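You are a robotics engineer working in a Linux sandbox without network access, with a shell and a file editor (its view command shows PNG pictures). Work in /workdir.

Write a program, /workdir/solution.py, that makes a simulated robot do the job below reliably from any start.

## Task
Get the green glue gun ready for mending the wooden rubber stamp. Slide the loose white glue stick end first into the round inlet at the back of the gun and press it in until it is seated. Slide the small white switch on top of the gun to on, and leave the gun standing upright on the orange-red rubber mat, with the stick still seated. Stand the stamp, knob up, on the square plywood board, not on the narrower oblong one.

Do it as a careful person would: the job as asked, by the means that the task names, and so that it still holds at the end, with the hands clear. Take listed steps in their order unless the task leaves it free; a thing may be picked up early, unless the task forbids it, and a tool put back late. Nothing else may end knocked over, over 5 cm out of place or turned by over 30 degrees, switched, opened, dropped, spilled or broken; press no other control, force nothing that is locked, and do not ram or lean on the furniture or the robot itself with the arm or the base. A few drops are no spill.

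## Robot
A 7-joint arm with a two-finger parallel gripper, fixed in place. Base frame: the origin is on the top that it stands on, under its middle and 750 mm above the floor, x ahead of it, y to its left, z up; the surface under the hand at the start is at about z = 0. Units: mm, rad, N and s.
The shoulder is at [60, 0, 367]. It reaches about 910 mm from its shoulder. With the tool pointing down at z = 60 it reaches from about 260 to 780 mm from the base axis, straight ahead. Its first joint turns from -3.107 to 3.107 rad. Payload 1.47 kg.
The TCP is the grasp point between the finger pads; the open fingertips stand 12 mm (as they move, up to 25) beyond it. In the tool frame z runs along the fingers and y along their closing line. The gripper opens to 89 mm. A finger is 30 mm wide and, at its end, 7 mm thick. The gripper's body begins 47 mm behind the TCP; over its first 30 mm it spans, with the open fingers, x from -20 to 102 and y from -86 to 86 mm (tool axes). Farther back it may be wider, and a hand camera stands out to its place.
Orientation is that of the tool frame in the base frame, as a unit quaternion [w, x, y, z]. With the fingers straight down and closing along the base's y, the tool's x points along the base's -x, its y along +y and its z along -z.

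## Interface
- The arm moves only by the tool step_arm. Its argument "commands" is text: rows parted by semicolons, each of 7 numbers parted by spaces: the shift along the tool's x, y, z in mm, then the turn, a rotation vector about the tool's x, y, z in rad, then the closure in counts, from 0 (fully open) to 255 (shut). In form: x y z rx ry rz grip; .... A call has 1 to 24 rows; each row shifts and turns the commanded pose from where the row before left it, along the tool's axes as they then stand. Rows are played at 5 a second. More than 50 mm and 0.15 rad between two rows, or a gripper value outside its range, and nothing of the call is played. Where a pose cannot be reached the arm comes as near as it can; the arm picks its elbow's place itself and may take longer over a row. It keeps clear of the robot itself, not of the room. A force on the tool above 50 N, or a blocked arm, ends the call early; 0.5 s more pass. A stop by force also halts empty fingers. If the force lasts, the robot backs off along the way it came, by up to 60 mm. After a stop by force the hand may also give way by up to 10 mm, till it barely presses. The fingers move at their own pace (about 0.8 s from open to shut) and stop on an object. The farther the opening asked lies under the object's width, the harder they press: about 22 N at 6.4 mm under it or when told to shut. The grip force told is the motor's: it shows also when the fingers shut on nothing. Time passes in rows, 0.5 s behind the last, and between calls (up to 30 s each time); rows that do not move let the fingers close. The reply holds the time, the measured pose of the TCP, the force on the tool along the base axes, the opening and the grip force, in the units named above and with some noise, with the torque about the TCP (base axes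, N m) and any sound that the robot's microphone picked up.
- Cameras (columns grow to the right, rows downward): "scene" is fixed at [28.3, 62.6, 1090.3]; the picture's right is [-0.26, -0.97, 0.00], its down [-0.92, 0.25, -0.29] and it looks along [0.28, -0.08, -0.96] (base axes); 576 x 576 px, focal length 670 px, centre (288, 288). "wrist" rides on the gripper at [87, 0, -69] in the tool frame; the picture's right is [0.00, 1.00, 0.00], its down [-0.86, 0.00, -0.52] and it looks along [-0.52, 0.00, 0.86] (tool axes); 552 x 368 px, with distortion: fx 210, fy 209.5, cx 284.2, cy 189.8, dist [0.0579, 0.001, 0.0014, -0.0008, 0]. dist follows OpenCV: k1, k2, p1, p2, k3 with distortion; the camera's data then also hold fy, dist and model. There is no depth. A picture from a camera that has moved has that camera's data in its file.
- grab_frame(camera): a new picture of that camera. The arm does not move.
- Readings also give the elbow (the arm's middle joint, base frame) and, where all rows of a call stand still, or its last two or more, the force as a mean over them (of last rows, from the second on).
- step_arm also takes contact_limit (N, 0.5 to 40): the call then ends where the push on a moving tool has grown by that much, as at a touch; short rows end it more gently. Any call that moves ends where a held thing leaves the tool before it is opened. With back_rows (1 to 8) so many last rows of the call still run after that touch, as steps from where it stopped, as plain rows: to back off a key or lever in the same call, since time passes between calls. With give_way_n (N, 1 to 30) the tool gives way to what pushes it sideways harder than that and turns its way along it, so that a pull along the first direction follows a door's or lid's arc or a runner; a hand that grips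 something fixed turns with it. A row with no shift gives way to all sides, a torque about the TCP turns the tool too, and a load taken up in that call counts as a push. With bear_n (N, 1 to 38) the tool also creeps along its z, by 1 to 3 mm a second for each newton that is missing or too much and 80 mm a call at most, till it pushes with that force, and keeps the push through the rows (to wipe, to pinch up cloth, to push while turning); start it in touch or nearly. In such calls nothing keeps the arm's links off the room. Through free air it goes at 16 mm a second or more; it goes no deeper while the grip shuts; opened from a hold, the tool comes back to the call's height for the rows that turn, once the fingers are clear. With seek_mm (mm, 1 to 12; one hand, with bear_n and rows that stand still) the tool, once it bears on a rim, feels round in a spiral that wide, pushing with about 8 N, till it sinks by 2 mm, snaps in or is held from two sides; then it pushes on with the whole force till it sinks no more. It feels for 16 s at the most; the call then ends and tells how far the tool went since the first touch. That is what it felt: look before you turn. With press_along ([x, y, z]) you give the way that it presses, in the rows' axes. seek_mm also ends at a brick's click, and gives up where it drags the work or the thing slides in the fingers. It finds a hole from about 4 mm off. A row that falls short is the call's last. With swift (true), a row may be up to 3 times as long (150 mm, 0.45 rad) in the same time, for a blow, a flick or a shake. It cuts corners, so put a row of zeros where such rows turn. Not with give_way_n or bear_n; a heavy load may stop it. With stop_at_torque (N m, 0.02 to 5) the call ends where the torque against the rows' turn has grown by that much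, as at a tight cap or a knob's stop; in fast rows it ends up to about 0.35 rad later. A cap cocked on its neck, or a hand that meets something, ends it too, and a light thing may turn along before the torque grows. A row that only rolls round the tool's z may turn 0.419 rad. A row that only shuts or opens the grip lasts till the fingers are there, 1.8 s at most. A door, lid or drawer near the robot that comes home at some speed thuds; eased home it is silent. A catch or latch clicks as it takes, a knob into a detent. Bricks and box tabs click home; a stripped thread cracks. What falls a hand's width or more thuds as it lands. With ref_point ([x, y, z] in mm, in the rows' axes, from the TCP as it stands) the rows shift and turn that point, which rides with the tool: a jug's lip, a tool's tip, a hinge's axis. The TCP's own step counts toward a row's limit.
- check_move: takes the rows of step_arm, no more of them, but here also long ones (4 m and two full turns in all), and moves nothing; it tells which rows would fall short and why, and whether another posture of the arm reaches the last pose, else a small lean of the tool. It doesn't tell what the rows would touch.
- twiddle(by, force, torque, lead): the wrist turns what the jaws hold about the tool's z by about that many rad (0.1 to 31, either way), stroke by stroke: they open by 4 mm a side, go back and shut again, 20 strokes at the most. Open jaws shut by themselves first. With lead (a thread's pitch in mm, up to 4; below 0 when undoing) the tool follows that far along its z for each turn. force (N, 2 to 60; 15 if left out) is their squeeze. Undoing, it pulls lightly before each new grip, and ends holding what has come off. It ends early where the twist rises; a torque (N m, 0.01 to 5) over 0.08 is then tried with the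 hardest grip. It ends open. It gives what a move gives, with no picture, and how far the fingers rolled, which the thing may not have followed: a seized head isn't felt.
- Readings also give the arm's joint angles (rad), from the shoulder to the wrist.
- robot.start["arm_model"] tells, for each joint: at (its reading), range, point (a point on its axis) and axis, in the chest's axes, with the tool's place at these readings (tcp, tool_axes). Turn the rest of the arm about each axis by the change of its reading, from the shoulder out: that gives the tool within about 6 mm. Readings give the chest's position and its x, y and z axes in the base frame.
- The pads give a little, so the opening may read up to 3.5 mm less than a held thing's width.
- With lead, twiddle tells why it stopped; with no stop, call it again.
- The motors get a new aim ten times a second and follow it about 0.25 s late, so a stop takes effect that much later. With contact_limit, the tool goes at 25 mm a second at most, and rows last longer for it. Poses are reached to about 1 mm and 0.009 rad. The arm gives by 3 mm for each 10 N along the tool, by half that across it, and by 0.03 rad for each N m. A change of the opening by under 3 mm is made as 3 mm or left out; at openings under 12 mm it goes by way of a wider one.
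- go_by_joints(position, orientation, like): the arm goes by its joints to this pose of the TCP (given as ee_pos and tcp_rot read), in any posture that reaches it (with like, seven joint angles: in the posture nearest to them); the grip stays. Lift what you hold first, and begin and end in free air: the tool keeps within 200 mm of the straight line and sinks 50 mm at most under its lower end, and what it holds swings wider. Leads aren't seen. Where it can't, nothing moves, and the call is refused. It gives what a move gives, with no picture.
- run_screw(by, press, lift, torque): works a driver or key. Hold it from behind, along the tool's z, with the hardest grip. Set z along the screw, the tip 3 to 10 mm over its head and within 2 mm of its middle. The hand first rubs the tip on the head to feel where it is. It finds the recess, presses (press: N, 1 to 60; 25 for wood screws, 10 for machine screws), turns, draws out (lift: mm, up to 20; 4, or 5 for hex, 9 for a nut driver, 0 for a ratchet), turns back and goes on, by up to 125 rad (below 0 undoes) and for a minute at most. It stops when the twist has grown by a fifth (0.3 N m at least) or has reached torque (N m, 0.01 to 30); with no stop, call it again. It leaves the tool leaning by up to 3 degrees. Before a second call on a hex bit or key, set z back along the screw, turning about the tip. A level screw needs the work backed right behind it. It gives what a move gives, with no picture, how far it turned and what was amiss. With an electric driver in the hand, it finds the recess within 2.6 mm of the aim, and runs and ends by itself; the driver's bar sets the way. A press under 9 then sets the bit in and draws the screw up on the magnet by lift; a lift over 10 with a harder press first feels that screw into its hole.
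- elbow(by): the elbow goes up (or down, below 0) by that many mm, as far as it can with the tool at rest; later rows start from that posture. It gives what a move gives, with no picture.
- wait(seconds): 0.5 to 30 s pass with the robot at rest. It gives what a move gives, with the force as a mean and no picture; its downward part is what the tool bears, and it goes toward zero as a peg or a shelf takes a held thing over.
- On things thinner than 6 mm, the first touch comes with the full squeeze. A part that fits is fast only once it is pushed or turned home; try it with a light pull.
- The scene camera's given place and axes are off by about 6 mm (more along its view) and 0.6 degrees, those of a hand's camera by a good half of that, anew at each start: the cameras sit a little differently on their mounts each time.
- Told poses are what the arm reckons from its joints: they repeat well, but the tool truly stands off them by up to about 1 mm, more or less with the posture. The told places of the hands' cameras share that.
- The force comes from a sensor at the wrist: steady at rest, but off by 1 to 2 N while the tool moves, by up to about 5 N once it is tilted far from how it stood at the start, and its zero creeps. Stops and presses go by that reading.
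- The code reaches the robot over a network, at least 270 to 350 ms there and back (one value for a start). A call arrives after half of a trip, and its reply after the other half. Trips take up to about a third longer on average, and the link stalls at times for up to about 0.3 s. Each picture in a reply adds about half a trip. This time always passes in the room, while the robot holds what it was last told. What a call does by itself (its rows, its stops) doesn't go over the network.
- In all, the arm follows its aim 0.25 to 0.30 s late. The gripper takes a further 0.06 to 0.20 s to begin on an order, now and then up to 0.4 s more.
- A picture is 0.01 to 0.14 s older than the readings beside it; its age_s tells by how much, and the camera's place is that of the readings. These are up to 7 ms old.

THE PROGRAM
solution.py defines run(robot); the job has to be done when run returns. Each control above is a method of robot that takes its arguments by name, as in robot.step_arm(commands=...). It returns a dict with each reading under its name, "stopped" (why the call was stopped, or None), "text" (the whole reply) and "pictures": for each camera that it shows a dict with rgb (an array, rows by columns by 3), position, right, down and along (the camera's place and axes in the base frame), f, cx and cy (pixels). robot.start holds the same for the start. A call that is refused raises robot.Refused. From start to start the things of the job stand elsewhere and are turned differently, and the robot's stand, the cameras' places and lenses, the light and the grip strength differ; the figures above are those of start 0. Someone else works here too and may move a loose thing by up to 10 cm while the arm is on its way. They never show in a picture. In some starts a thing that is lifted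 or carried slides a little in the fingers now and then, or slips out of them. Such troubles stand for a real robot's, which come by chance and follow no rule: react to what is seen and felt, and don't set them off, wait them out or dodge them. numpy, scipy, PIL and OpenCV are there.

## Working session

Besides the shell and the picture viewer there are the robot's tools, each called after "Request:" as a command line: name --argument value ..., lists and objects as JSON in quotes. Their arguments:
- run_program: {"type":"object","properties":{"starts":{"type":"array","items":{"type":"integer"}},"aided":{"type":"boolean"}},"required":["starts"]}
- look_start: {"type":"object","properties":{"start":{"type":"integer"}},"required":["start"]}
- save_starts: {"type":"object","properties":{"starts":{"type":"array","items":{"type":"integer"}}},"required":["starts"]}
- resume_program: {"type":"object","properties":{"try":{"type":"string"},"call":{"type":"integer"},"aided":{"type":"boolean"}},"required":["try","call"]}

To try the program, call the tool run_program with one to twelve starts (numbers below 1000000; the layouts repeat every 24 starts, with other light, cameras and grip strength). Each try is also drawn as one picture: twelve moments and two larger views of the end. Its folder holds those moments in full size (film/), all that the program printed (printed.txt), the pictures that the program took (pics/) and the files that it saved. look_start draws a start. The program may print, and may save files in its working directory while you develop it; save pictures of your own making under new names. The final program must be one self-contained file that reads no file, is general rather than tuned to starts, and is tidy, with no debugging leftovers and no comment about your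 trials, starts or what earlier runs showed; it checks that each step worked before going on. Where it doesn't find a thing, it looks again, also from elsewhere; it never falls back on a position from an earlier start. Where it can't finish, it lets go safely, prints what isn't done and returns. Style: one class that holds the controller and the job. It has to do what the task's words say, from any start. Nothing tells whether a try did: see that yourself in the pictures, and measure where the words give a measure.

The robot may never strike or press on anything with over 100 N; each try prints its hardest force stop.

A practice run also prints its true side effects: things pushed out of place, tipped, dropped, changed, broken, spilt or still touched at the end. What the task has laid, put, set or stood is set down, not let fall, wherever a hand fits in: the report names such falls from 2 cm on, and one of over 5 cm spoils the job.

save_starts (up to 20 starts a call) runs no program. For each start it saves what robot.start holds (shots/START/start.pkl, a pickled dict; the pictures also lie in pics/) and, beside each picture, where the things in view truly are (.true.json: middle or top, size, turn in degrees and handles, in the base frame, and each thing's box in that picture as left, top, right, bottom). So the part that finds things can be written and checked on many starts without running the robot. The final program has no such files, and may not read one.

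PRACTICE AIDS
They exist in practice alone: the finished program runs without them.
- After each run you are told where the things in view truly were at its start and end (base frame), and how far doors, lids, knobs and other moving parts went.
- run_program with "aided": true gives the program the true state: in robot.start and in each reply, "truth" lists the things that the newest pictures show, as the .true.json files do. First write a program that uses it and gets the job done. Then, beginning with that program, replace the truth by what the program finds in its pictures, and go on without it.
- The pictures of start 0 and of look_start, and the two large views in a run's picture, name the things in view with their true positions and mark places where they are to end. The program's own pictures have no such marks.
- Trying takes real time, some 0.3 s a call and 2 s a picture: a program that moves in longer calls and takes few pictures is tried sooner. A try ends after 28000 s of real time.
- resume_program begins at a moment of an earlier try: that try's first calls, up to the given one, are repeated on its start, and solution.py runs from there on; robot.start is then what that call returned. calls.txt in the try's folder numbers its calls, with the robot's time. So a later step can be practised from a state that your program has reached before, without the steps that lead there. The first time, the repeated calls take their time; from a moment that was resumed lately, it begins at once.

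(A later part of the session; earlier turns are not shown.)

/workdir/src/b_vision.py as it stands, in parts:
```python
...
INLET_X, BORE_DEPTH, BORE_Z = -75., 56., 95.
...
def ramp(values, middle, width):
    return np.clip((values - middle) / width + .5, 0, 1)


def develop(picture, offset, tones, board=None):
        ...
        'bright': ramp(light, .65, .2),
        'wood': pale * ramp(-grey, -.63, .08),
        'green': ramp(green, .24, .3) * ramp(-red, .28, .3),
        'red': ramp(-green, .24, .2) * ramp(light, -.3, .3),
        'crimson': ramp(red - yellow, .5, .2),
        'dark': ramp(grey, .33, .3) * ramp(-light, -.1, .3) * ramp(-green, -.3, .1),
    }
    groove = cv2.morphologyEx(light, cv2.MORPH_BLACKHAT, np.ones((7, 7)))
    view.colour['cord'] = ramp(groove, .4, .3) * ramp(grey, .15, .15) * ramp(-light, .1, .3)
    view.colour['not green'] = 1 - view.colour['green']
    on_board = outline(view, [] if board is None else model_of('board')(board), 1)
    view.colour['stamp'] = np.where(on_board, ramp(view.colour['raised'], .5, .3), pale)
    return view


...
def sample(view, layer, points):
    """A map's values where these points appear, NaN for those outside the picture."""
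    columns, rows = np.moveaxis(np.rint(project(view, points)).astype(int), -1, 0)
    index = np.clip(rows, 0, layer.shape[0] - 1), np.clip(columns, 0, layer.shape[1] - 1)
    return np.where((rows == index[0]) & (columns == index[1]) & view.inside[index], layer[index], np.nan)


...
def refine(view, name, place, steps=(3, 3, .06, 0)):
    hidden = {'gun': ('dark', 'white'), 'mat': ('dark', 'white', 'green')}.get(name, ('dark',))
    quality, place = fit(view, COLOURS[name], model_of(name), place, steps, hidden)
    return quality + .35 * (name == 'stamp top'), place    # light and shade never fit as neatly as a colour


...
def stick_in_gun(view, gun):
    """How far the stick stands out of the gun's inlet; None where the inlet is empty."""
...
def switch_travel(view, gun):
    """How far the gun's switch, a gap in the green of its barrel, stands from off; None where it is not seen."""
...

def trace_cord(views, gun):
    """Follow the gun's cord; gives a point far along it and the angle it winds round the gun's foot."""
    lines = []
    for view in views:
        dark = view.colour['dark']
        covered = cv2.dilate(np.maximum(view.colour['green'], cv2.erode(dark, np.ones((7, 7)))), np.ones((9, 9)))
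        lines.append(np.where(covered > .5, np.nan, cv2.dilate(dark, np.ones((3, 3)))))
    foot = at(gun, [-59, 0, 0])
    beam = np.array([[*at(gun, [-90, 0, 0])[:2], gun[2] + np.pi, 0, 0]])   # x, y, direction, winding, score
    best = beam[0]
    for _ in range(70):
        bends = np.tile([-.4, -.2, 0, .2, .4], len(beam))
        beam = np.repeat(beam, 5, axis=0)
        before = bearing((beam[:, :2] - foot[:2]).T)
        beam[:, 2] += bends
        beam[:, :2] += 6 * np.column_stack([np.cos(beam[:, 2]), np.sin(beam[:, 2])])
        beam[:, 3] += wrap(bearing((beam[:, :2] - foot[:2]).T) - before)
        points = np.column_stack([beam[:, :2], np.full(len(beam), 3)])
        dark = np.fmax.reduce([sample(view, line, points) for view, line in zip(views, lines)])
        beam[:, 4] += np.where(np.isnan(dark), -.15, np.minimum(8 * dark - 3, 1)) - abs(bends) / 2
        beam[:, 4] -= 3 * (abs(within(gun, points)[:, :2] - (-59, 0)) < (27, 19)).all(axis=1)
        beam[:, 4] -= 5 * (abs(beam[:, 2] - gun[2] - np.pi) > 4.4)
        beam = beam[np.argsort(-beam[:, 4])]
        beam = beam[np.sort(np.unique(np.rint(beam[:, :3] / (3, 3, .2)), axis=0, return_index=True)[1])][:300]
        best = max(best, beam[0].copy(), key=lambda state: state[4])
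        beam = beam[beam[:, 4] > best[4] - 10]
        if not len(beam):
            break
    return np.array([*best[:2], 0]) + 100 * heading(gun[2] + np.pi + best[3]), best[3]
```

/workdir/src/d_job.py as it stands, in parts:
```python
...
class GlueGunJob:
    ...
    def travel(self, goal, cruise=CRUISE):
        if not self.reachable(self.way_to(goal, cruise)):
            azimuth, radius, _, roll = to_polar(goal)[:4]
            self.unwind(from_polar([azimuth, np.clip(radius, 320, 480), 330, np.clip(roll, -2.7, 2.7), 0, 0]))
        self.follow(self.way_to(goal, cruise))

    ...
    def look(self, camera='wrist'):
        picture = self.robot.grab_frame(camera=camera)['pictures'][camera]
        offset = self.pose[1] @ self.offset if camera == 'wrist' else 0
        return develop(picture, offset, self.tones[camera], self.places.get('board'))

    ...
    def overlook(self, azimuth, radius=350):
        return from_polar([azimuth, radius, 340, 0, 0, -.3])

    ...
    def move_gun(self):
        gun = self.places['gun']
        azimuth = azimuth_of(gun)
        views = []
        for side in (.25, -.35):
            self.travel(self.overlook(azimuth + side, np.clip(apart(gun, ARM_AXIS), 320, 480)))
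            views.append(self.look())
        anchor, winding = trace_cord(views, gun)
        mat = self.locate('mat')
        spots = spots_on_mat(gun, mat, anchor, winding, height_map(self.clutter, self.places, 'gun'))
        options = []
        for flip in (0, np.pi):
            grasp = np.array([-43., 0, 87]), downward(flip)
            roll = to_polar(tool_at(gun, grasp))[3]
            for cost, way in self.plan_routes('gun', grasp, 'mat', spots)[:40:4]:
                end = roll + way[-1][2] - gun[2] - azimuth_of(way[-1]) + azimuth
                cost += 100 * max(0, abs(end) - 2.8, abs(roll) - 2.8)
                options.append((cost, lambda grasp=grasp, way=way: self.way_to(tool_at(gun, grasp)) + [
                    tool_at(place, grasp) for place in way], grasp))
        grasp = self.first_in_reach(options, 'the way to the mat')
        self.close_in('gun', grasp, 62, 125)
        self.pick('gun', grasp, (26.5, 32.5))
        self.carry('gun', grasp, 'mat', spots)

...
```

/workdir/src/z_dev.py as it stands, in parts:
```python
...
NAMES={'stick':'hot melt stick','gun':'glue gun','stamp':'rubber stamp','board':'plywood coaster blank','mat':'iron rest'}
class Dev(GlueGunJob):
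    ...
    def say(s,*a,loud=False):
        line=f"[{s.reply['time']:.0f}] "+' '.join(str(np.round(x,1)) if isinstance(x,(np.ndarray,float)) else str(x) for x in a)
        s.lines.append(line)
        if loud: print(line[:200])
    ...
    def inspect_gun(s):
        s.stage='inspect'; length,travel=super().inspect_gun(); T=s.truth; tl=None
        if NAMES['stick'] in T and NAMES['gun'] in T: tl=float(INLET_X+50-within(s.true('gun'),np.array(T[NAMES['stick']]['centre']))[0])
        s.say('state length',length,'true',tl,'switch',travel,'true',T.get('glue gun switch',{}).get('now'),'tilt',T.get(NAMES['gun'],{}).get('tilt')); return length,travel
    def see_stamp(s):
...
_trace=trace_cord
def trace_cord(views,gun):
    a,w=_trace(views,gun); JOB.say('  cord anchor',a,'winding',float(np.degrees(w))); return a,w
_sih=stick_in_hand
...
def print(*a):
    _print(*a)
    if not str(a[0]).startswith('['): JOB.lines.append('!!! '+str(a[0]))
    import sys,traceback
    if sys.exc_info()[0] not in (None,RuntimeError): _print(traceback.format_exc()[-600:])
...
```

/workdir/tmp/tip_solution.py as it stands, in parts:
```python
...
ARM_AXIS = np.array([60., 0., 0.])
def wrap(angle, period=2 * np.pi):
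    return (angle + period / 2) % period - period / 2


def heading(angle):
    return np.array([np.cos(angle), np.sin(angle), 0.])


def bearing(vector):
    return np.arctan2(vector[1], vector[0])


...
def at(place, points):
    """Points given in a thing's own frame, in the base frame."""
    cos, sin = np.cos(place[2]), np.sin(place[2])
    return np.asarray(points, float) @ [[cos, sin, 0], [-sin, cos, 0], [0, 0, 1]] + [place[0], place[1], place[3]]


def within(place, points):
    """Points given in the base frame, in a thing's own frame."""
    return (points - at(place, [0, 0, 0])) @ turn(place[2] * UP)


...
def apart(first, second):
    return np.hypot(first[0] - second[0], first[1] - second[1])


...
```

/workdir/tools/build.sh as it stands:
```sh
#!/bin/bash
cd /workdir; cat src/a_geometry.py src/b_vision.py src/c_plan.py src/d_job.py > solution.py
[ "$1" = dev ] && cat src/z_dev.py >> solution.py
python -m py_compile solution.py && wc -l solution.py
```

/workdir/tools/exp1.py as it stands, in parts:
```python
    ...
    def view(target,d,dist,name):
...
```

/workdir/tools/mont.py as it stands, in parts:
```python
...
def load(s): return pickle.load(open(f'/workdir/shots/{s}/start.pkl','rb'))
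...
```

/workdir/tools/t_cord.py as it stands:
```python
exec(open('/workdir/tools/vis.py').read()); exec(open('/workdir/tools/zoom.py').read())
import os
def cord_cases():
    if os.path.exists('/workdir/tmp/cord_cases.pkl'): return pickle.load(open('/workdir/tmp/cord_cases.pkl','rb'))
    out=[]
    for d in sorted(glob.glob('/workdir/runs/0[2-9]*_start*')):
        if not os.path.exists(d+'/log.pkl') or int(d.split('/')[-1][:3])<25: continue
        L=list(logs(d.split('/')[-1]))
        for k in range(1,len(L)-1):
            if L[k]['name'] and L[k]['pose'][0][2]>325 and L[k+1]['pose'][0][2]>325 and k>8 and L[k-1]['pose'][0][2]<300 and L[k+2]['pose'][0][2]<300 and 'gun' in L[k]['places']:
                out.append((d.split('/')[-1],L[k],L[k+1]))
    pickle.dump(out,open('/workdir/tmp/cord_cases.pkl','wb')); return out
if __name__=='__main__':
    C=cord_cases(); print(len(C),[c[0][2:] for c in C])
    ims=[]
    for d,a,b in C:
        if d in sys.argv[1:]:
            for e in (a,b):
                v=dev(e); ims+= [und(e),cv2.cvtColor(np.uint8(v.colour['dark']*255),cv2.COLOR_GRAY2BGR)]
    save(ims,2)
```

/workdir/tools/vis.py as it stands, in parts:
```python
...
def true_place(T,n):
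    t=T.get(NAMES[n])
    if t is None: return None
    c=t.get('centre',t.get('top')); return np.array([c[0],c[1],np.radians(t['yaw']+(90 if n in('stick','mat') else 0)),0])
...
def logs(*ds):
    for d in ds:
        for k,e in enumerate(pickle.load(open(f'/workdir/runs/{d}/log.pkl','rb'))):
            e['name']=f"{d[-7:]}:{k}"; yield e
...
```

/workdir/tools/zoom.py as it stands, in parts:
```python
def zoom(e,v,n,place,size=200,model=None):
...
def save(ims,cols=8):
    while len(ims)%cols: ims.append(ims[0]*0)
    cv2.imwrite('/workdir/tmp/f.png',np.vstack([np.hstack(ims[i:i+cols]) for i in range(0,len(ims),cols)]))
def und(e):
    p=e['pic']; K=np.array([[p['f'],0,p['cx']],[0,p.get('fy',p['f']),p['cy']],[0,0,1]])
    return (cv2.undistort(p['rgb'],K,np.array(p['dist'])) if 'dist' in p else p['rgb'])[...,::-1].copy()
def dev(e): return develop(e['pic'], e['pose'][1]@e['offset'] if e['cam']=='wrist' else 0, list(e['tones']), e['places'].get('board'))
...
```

View /workdir/tmp/f.png

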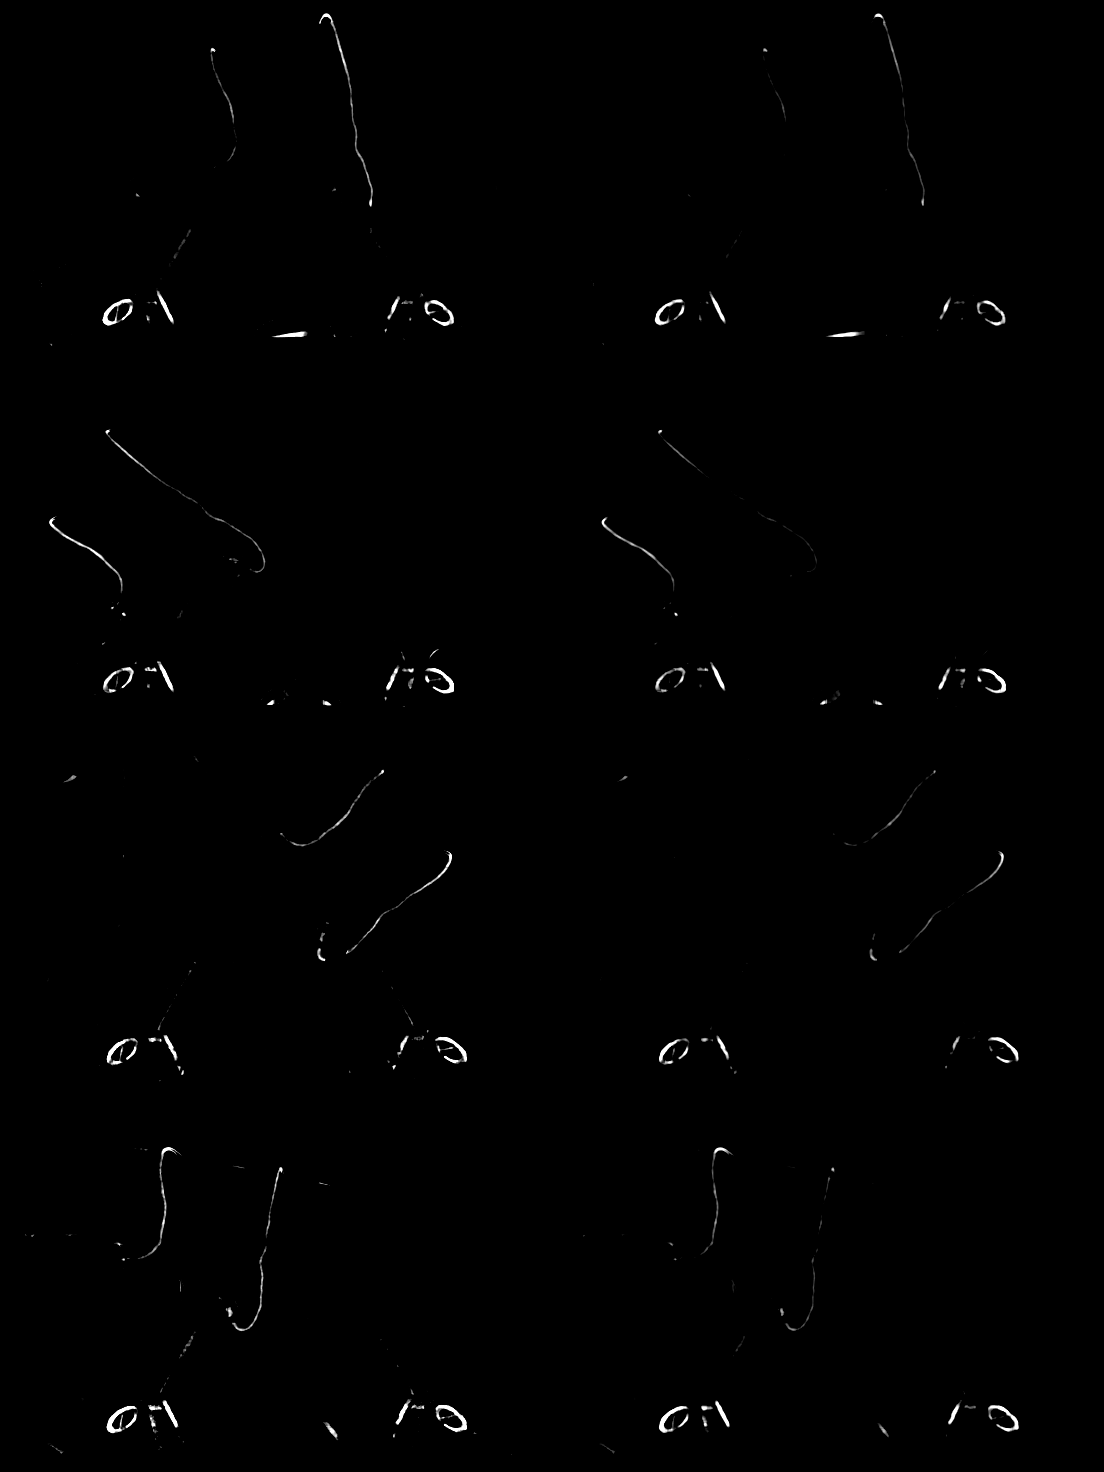

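```bash
cd /workdir; python3 - <<'EOF'
p='src/b_vision.py'
s=open(p).read()
s=s.replace("ramp(groove, .4, .3) * ramp(grey, .15, .15) * ramp(-light, .1, .3)","ramp(groove, .17, .15) * ramp(grey, .13, .1) * ramp(-light, 0, .3)")
s=s.replace("""        dark = view.colour['dark']
        covered = cv2.dilate(np.maximum(view.colour['green'], cv2.erode(dark, np.ones((7, 7)))), np.ones((9, 9)))
        lines.append(np.where(covered > .5, np.nan, cv2.dilate(dark, np.ones((3, 3)))))
""","""        bulk = np.maximum(view.colour['green'], cv2.erode(view.colour['dark'], np.ones((7, 7))))
        covered = cv2.dilate(bulk, np.ones((9, 9))) > .5
        lines.append(np.where(covered, np.nan, cv2.dilate(view.colour['cord'], np.ones((3, 3)))))
""")
open(p,'w').write(s)
EOF
cat > tmp/c2.py <<'EOF'
__name__='x'
exec(open('/workdir/tools/t_cord.py').read())
C=cord_cases(); seen=set()
for d,a,b in sorted(C,key=lambda c:int(c[0].split('start')[1])%24):
    if d in seen: continue
    seen.add(d); row=[]
    for mode in ('old','new','blur'):
        vs=[dev(e if mode!='blur' else dict(e,pic=dict(e['pic'],rgb=cv2.GaussianBlur(e['pic']['rgb'],(0,0),1.)))) for e in (a,b)]
        if mode=='old':
            for v in vs: v.colour['cord']=v.colour['dark']
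        an,w=trace_cord(vs,a['places']['gun'])[:2]; row.append(f'{an[0]:4.0f} {an[1]:5.0f} {np.degrees(w):4.0f}')
    print(int(d.split('start')[1])%24,d.ljust(13),' | '.join(row))
EOF
time python3 tmp/c2.py
```

```text
0 027_start24    711  -348  -24 |  629    57   79 |  621    66   81
0 030_start48    706  -348  -25 |  620    65   81 |  603  -407  -51
0 039_start24    711  -349  -24 |  622    70   82 |  620    70   82
1 027_start25    801   148   12 |  632   146    6 |  638   151    8
1 030_start49    803   146   12 |  643   150    8 |  649   152    9
1 039_start25    799   145   11 |  766   141    9 |  766   138    9
2 027_start26    692  -344  -61 |  680  -344  -62 |  680  -343  -62
2 030_start50    681  -340  -63 |  674  -337  -63 |  674  -338  -63
3 027_start27    145  -774  121 |  151  -776  122 |  154  -774  123
3 030_start51    113  -722  115 |  157  -778  122 |  143  -777  120
4 028_start28    635  -409  117 |  699  -312  138 |  699  -312  138
4 030_start52    638  -405  118 |  653  -376  124 |  654  -372  125
5 028_start29    484  -686   91 |  493  -671   94 |  494  -672   94
5 030_start53    483  -685   92 |  490  -677   94 |  490  -674   94
6 028_start30    523  -674   95 |  521  -678   95 |  522  -674   95
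6 030_start54    524  -672   96 |  522  -677   95 |  522  -672   96
7 028_start31    828  -258  192 |  828  -258  192 |  827  -260  192
7 030_start55    829  -250  193 |  830  -247  194 |  830  -250  193
8 028_start32    471  -698   11 |  511  -652   24 |  521  -669   22
8 030_start56    522  -660   22 |  529  -662   23 |  528  -660   23
9 028_start33    840  -239   13 |  821  -258   10 |  820  -258   10
9 030_start57    837  -250   13 |  732  -207   20 |  815  -257   12
10 026_start10    636  -429   11 |  605  -411    8 |  539  -286    9
10 028_start34    632  -428    9 |  601  -409    6 |  531  -287    6
11 028_start35    792   115   31 |  524    29  -40 |  572    54  -16
12 026_start12    833  -235  -53 |  564   -71    0 |  564   -71    0
12 028_start36    831  -229  -52 |  814  -241  -55 |  560   -70    0
12 030_start60    826  -231  -53 |  560   -70    0 |  560   -70    0
13 028_start37    636  -424  -39 |  578  -441  -50 |  577  -440  -50
13 039_start109   607  -446  -47 |  568  -447  -54 |  573  -447  -53
13 039_start13    607  -446  -47 |  574  -442  -52 |  571  -444  -52
13 039_start37    641  -416  -37 |  579  -440  -50 |  581  -442  -50
14 026_start14    742   119   51 |  752   116   51 |  752   117   51
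14 027_start38    745   164   73 |  719   201   79 |  720   203   80
15 028_start39    817  -250   24 |  818  -251   24 |  818  -252   24
16 026_start16    616  -417  142 |  633  -391  146 |  632  -391  146
16 043_start112   243   -91   19 |  638  -392  146 |  638  -393  146
17 026_start17    826  -233   18 |  814  -248   16 |  815  -248   16
19 026_start19    732   122  190 |  722    98  186 |  719    98  186
19 027_start43    734   131  191 |  722   105  187 |  719   105  187
20 027_start44    844  -227  108 |  834  -203  113 |  833  -203  113
21 027_start45    803  -253  163 |  812  -268  161 |  804  -251  163
21 030_start69    245  -250    0 |  797  -255  163 |  805  -254  163
22 027_start46    691  -399  -25 |  691  -399  -25 |  690  -398  -25
23 027_start47    571  -455  186 |  541  -469  180 |  545  -470  180
23 028_start47    570  -456  186 |  546  -472  181 |  545  -469  181
real	0m14.685s
user	0m14.942s
sys	0m0.553s
```

```bash
cd /workdir; cat > tmp/c1.py <<'EOF'
__name__='x'
exec(open('/workdir/tools/t_cord.py').read())
C=cord_cases(); ims=[]
for d,a,b in C:
    if d in sys.argv[1:]:
        for e in (a,b):
            v=dev(e); 
            ims+= [und(e)[:270],np.uint8(255*np.dstack([v.colour['dark'],v.colour['cord'],v.colour['cord']]))[:270]]
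save(ims,2)
EOF
python3 tmp/c1.py 027_start24 028_start35 030_start60
```

```text
(no output)
```

View /workdir/tmp/f.png

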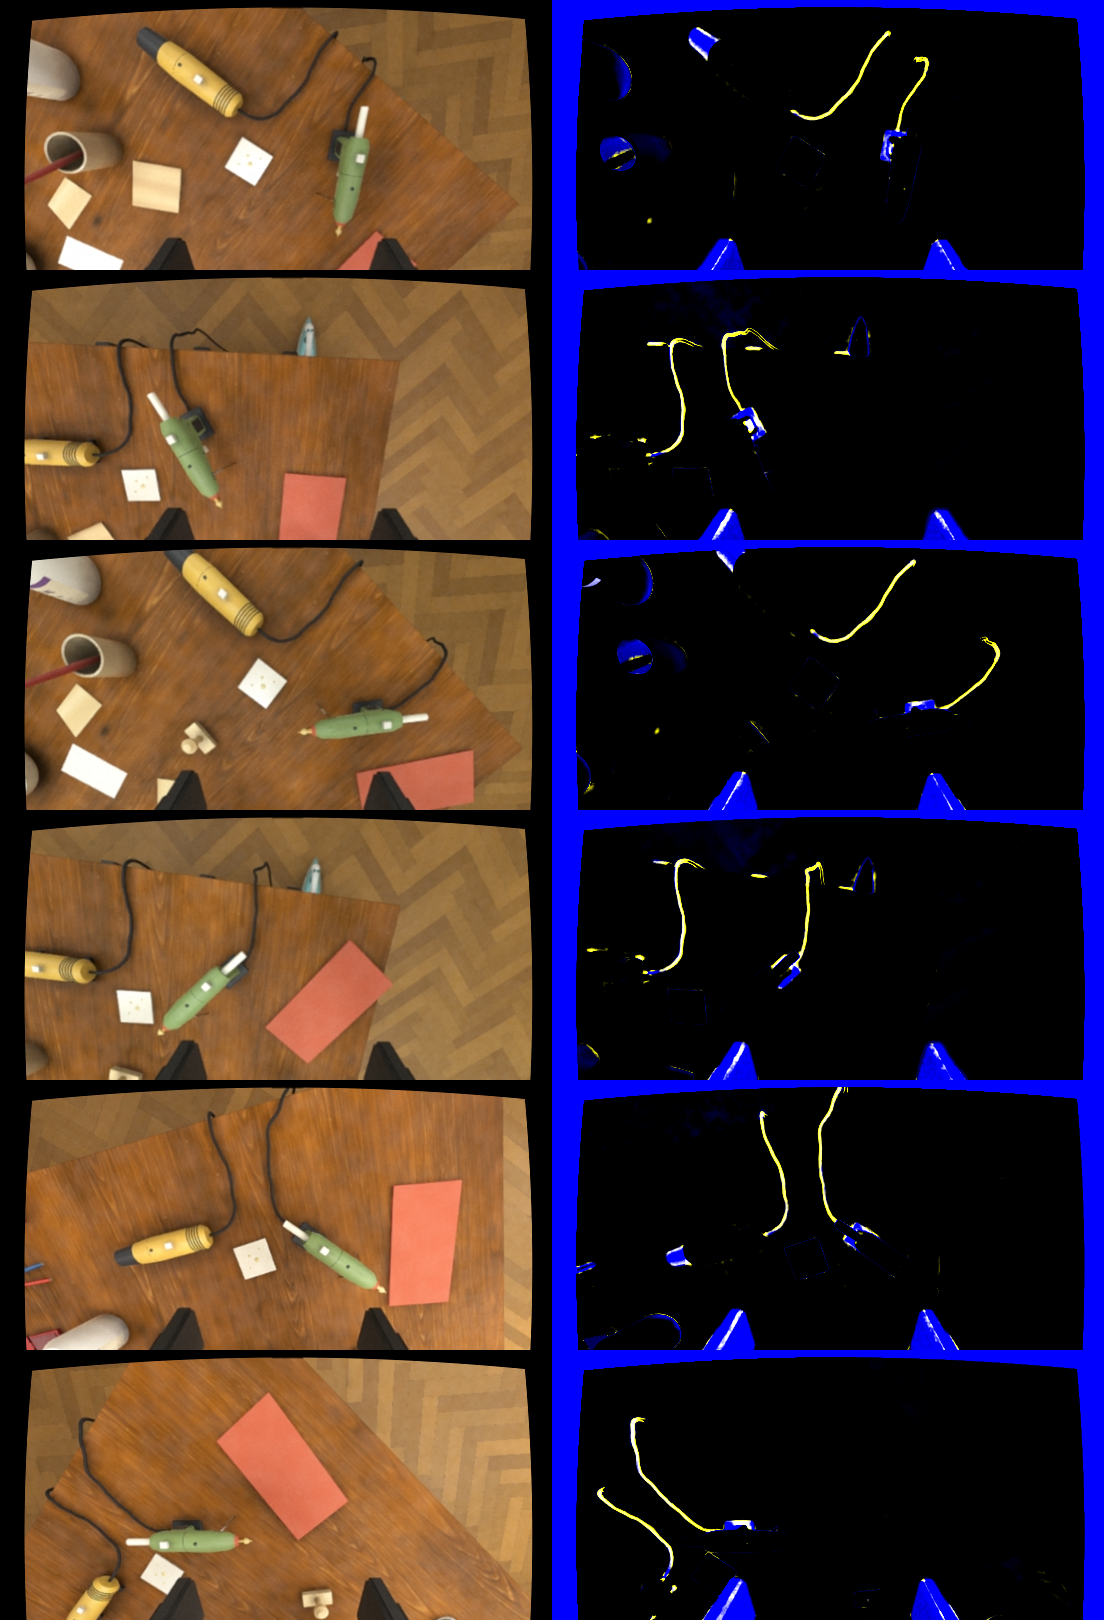

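```bash
cd /workdir; python3 - <<'EOF'
p='src/b_vision.py'
s=open(p).read()
old=s[s.index("def trace_cord"):]
new='''def trace_cord(views, gun):
    """Follow the gun's cord; gives a point far along it, the angle it winds round the gun's foot, and a score."""
    lines = []
    for view in views:
        bulk = view.colour['green'] + view.colour['white'] + cv2.erode(view.colour['dark'], np.ones((7, 7)))
        covered = cv2.dilate(bulk, np.ones((7, 7))) > .5
        lines.append(np.where(covered, np.nan, cv2.dilate(view.colour['cord'], np.ones((3, 3)))))
    foot = at(gun, [-59, 0, 0])
    beam = np.array([[*at(gun, [-90, 0, 0])[:2], gun[2] + np.pi, 0, 0]])   # x, y, direction, winding, score
    best = beam[0]
    for _ in range(60):
        bends = np.tile([-.4, -.2, 0, .2, .4], len(beam))
        beam = np.repeat(beam, 5, axis=0)
        beam[:, 2] += bends
        beam[:, :2] += 6 * np.column_stack([np.cos(beam[:, 2]), np.sin(beam[:, 2])])
        outwards = bearing((beam[:, :2] - foot[:2]).T)
        beam[:, 3] += wrap(outwards - gun[2] - np.pi - beam[:, 3])
        points = np.column_stack([beam[:, :2], np.full(len(beam), 3)])
        dark = np.fmax.reduce([sample(view, line, points) for view, line in zip(views, lines)])
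        beam[:, 4] += np.where(np.isnan(dark), -.15, np.minimum(4 * dark - 1.5, 1)) - abs(bends) / 2
        beam[:, 4] -= 3 * (abs(within(gun, points)[:, :2] - (-59, 0)) < (27, 19)).all(axis=1)
        beam[:, 4] -= 3 * ((apart(points.T, foot) > 110) & (abs(wrap(beam[:, 2] - outwards)) > .9))
        beam[:, 4] -= 5 * (abs(beam[:, 2] - gun[2] - np.pi) > 4.4)
        beam = beam[np.argsort(-beam[:, 4])]
        beam = beam[np.sort(np.unique(np.rint(beam[:, :3] / (3, 3, .2)), axis=0, return_index=True)[1])][:300]
        best = max(best, beam[0].copy(), key=lambda state: state[4])
        beam = beam[beam[:, 4] > best[4] - 10]
        if not len(beam):
            break
    return np.array([*best[:2], 0]) + 100 * heading(gun[2] + np.pi + best[3]), best[3], best[4]
'''
s=s.replace(old,new)
open(p,'w').write(s)
EOF
cat > tmp/c2.py <<'EOF'
__name__='x'
exec(open('/workdir/tools/t_cord.py').read())
C=cord_cases(); seen=set()
for d,a,b in sorted(C,key=lambda c:int(c[0].split('start')[1])%24):
    if d in seen: continue
    seen.add(d); row=[]
    for mode in ('new','blur','a','b'):
        vs=[dev(e if mode!='blur' else dict(e,pic=dict(e['pic'],rgb=cv2.GaussianBlur(e['pic']['rgb'],(0,0),1.2)))) for e in {'a':(a,),'b':(b,)}.get(mode,(a,b))]
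        an,w,q=trace_cord(vs,a['places']['gun']); row.append(f'{an[0]:4.0f} {an[1]:5.0f} {np.degrees(w):4.0f} q{q:2.0f}')
    print(f"{int(d.split('start')[1])%24:2}",d[1:].replace('_start',':').ljust(6),' | '.join(row))
EOF
time python3 tmp/c2.py
```

```text
 0 27:24   720  -337  -21 q24 |  720  -337  -21 q24 |  749  -286   -8 q23 |  721  -338  -21 q24
 0 30:48   717  -337  -21 q24 |  716  -336  -21 q24 |  751  -279   -6 q23 |  719  -333  -20 q24
 0 39:24   716  -341  -22 q24 |  719  -340  -22 q24 |  749  -287   -8 q23 |  718  -341  -22 q24
 1 27:25   807   150   12 q39 |  805   151   12 q39 |  785   211   23 q33 |  806   151   12 q38
 1 30:49   805   145   12 q38 |  803   138   10 q39 |  785   204   22 q33 |  804   145   12 q38
 1 39:25   803   144   11 q39 |  803   148   11 q39 |  785   210   22 q33 |  805   145   11 q38
 2 27:26   756  -275  -46 q45 |  765  -261  -44 q45 |  748  -233  -40 q37 |  761  -269  -45 q44
 2 30:50   756  -264  -45 q45 |  754  -264  -46 q43 |  748  -249  -44 q38 |  757  -261  -45 q39
 3 27:27   130  -760  119 q59 |  105  -757  116 q58 |  119  -764  118 q49 |  124  -755  119 q59
 3 30:51   122  -759  117 q59 |  114  -754  116 q58 |  118  -779  116 q49 |  123  -767  117 q58
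 4 28:28   647  -394  121 q52 |  648  -394  121 q51 |  648  -394  121 q39 |  638  -409  118 q51
 4 30:52   641  -406  119 q51 |  652  -388  122 q51 |  645  -396  120 q39 |  641  -407  118 q51
 5 28:29   487  -687   92 q49 |  488  -687   92 q49 |  488  -686   92 q49 |  479  -691   90 q48
 5 30:53   486  -687   92 q50 |  486  -684   93 q50 |  485  -687   92 q49 |  473  -692   90 q48
 6 28:30   516  -684   93 q42 |  520  -679   94 q41 |  520  -679   94 q40 |  496  -696   90 q38
 6 30:54   523  -677   95 q42 |  519  -681   94 q42 |  520  -682   94 q39 |  498  -702   89 q36
 7 28:31   828  -264  191 q53 |  826  -266  191 q51 |  345  -250   18 q 5 |  827  -269  191 q52
 7 30:55   829  -254  192 q50 |  829  -255  192 q47 |  829  -254  192 q26 |  829  -253  193 q46
 8 28:32   519  -673   21 q28 |  521  -668   22 q30 |  522  -672   21 q29 |  473  -699   11 q25
 8 30:56   528  -662   23 q30 |  527  -661   23 q30 |  523  -669   21 q27 |  484  -688   14 q25
 9 28:33   843  -240   13 q48 |  842  -242   12 q48 |  782  -212   17 q37 |  843  -240   13 q48
 9 30:57   845  -236   15 q46 |  842  -243   14 q46 |  797  -208   20 q37 |  845  -234   15 q46
10 26:10   632  -432   10 q38 |  637  -432   11 q38 |  665  -383   19 q32 |  636  -432   10 q39
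10 28:34   631  -430    9 q37 |  632  -430    9 q38 |  662  -383   18 q32 |  632  -428    9 q36
11 28:35   807    87   27 q31 |  807    85   26 q31 |  788   141   36 q27 |  806    83   26 q30
12 26:12   842  -218  -50 q44 |  841  -216  -50 q44 |  833  -198  -47 q40 |  844  -215  -50 q42
12 28:36   837  -210  -50 q43 |  838  -211  -50 q43 |  819  -175  -44 q37 |  837  -204  -49 q41
12 30:60   836  -213  -50 q42 |  835  -207  -49 q42 |  825  -192  -47 q39 |  835  -205  -49 q40
13 28:37   689  -368  -25 q31 |  688  -367  -25 q31 |  689  -367  -25 q31 |  671  -379  -28 q31
13 39:109  661  -397  -33 q31 |  660  -397  -33 q31 |  684  -372  -27 q31 |  662  -395  -33 q31
13 39:13   693  -365  -25 q32 |  694  -362  -24 q32 |  694  -364  -24 q32 |  661  -396  -33 q31
13 39:37   688  -367  -25 q31 |  689  -360  -23 q30 |  689  -365  -24 q31 |  667  -384  -29 q30
14 26:14   752   117   51 q50 |  750   118   51 q50 |  743   124   51 q38 |  752   117   51 q50
14 27:38   753   158   72 q48 |  753   158   72 q49 |  743   183   76 q39 |  753   157   72 q48
15 28:39   818  -241   25 q55 |  819  -244   25 q55 |  713  -249   24 q37 |  819  -243   25 q55
16 26:16   592  -410  139 q58 |  602  -417  140 q58 |  593  -407  140 q46 |  607  -398  142 q58
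16 43:112  611  -422  140 q59 |  612  -421  140 q59 |  591  -414  138 q45 |  612  -421  140 q58
17 26:17   828  -234   17 q50 |  827  -232   18 q50 |  819  -217   20 q49 |  828  -233   18 q48
19 26:19   702   131  190 q53 |  732   138  192 q46 |  715   135  191 q27 |  732   134  191 q49
19 27:43   707   133  191 q53 |  735   133  192 q50 |  695   131  190 q25 |  732   148  194 q49
20 27:44   834  -206  112 q46 |  833  -207  112 q49 |  825  -219  110 q37 |  834  -204  112 q42
21 27:45   751  -256  162 q58 |  747  -285  157 q57 |  -31  -420   13 q24 |  754  -259  161 q58
21 30:69   755  -262  161 q58 |  757  -274  159 q58 |  760  -276  159 q46 |  739  -265  160 q58
22 27:46   694  -397  -25 q50 |  699  -380  -22 q48 |  694  -400  -25 q50 |  694  -325  -16 q40
23 27:47   551  -472  181 q54 |  558  -469  182 q49 |  576  -450  187 q22 |  547  -472  181 q52
23 28:47   563  -469  184 q55 |  557  -470  183 q49 |  578  -448  187 q22 |  557  -470  183 q51
real	0m18.252s
user	0m18.167s
sys	0m0.744s
```

```bash
cd /workdir; python3 - <<'EOF'
p='src/d_job.py'
s=open(p).read()
s=s.replace("""        for side in (.25, -.35):
            self.travel(self.overlook(azimuth + side, np.clip(apart(gun, ARM_AXIS), 320, 480)))
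            views.append(self.look())
        anchor, winding = trace_cord(views, gun)
""","""        for side in (.25, -.35, -.7, .6):
            self.travel(self.overlook(azimuth + side, np.clip(apart(gun, ARM_AXIS), 320, 480)))
            views.append(self.look())
            anchor, winding, score = trace_cord(views, gun)
            if len(views) > 1 and score > 20:
                break
""")
open(p,'w').write(s)
p='src/z_dev.py'
s=open(p).read()
s=s.replace("a,w=_trace(views,gun); JOB.say('  cord anchor',a,'winding',float(np.degrees(w))); return a,w","a,w,q=_trace(views,gun); JOB.say('  cord anchor',a,'winding',float(np.degrees(w)),'q',float(q)); return a,w,q")
open(p,'w').write(s)
EOF
cat > tmp/h1.py <<'EOF'
exec(open('/workdir/tools/vis.py').read()); exec(open('/workdir/tools/zoom.py').read())
import os
R=[]
for d in sorted(glob.glob('runs/028_*')+glob.glob('runs/030_*')+glob.glob('runs/039_*')+glob.glob('runs/043_*')):
    n=0
    for e in pickle.load(open(d+'/log.pkl','rb')):
        T=e['truth']
        if e['name']!='inspect' or e['cam']!='wrist' or NAMES['stick'] not in T or T[NAMES['stick']]['centre'][2]<80 or abs(e['pose'][0][2]-230)>12: continue
        g=true_place(T,'gun'); G=T[NAMES['gun']]; g[3]=6*(G['centre'][2]>58)
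        if apart(e['pose'][0],g)>90: continue
        n+=1
        if n>6: break
        v=dev(e); tl=np.linalg.norm(np.subtract(T[NAMES['stick']]['centre'],G['centre'])[:2])+INLET_X+50
        a=refine(v,'gun',g)[1]; q,b=refine(v,'gun',a,(2,2,.03,3))
        la,lb=stick_in_gun(v,a),stick_in_gun(v,b); sa,sb=switch_travel(v,a),switch_travel(v,b); ts=T['glue gun switch']['now']
        if None in (la,lb,sa,sb): print(d,la,lb,sa,sb); continue
        R.append((int(d.split('start')[1]),G.get('tilt',0),b[3]-g[3],la-tl,lb-tl,sa-ts,sb-ts,tl,la,lb))
R=np.array(R); np.set_printoptions(precision=1,suppress=True,linewidth=150)
ok=R[:,1]<1; print(ok.sum(),'mean',R[ok].mean(0)[2:7],'std',R[ok].std(0)[2:7],'min',R[ok].min(0)[2:7],'max',R[ok].max(0)[2:7])
for c,nm in ((8,'fixed'),(9,'free'),(2,'h')):
    print(nm,np.array([np.ptp(R[ok&(R[:,0]==s)&(R[:,7]<45.6),c]) for s in np.unique(R[ok&(R[:,7]<45.6),0])]))
print(R[~ok])
EOF
time python3 tmp/h1.py
```

```text
151 mean [-1.  -1.6 -0.8  0.1 -0.4] std [1.8 1.1 1.8 0.5 0.9] min [-5.2 -5.4 -7.1 -1.  -2.5] max [2.7 0.7 3.3 1.2 1.3]
fixed [1.1 1.9 0.5 1.1 0.2 1.5 1.4 0.2 1.1 1.4 1.2 1.7 1.8 0.9 1.4 0.7 0.7 1.1 1.1 1.1 1.2 1.9 0.3 2.1 0.5 0.4 1.2 1.9 1.1]
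free [3.9 2.2 3.8 1.8 2.4 2.2 2.3 4.7 2.8 2.6 3.8 2.  4.5 3.6 1.3 3.  0.7 4.2 3.1 3.6 2.8 2.5 4.2 4.3 2.5 2.8 2.3 4.8 0.9]
h [3.5 2.7 4.6 3.4 2.9 2.9 3.6 5.6 4.3 4.2 4.3 3.4 5.2 4.9 2.9 3.1 0.3 5.4 4.2 4.  4.  4.3 6.3 5.2 3.5 3.2 3.7 4.3 0.1]
[[ 49.    5.   -3.   -9.1   0.4   0.1  -1.5  51.5  42.4  52. ]
 [ 49.    5.   -1.7  -8.1  -6.5  -0.5  -1.7  51.5  43.5  45. ]
 [ 49.    5.   -1.3  -9.3  -8.    0.3  -0.5  46.8  37.5  38.9]
 [112.    4.    2.3  11.6   6.8  -1.2   0.1  41.4  53.   48.2]
 [112.    4.    1.7  10.1   8.   -0.8   0.   41.4  51.5  49.4]
 [112.    4.    1.4  12.2  10.9  -1.1  -0.6  41.4  53.6  52.3]]
real	0m21.053s
user	0m20.251s
sys	0m0.871s
```

```bash
cd /workdir && ls && ls src tools && wc -l src/* && cat tools/build.sh
```

```text
__pycache__
pics
runs
shots
solution.py
src
start0
tmp
tools
src:
a_geometry.py
b_vision.py
c_plan.py
collect.py
d_job.py
z_dev.py

tools:
base.py
build.sh
colors.py
dev_reach.py
dev_reach2.py
dev_tip.py
exp1.py
exp2.py
exp3.py
exp4.py
exp5.py
geo.py
grid.py
mkresume.py
mont.py
path.py
sheet.py
st.sh
t1.py
t_cal.py
t_cal2.py
t_cord.py
t_find.py
t_gun.py
t_hull.py
t_map.py
tone.py
vis.py
zoom.py
   87 src/a_geometry.py
  305 src/b_vision.py
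  152 src/c_plan.py
  112 src/collect.py
  651 src/d_job.py
   96 src/z_dev.py
 1403 total
#!/bin/bash
cd /workdir; cat src/a_geometry.py src/b_vision.py src/c_plan.py src/d_job.py > solution.py
[ "$1" = dev ] && cat src/z_dev.py >> solution.py
python -m py_compile solution.py && wc -l solution.py
```

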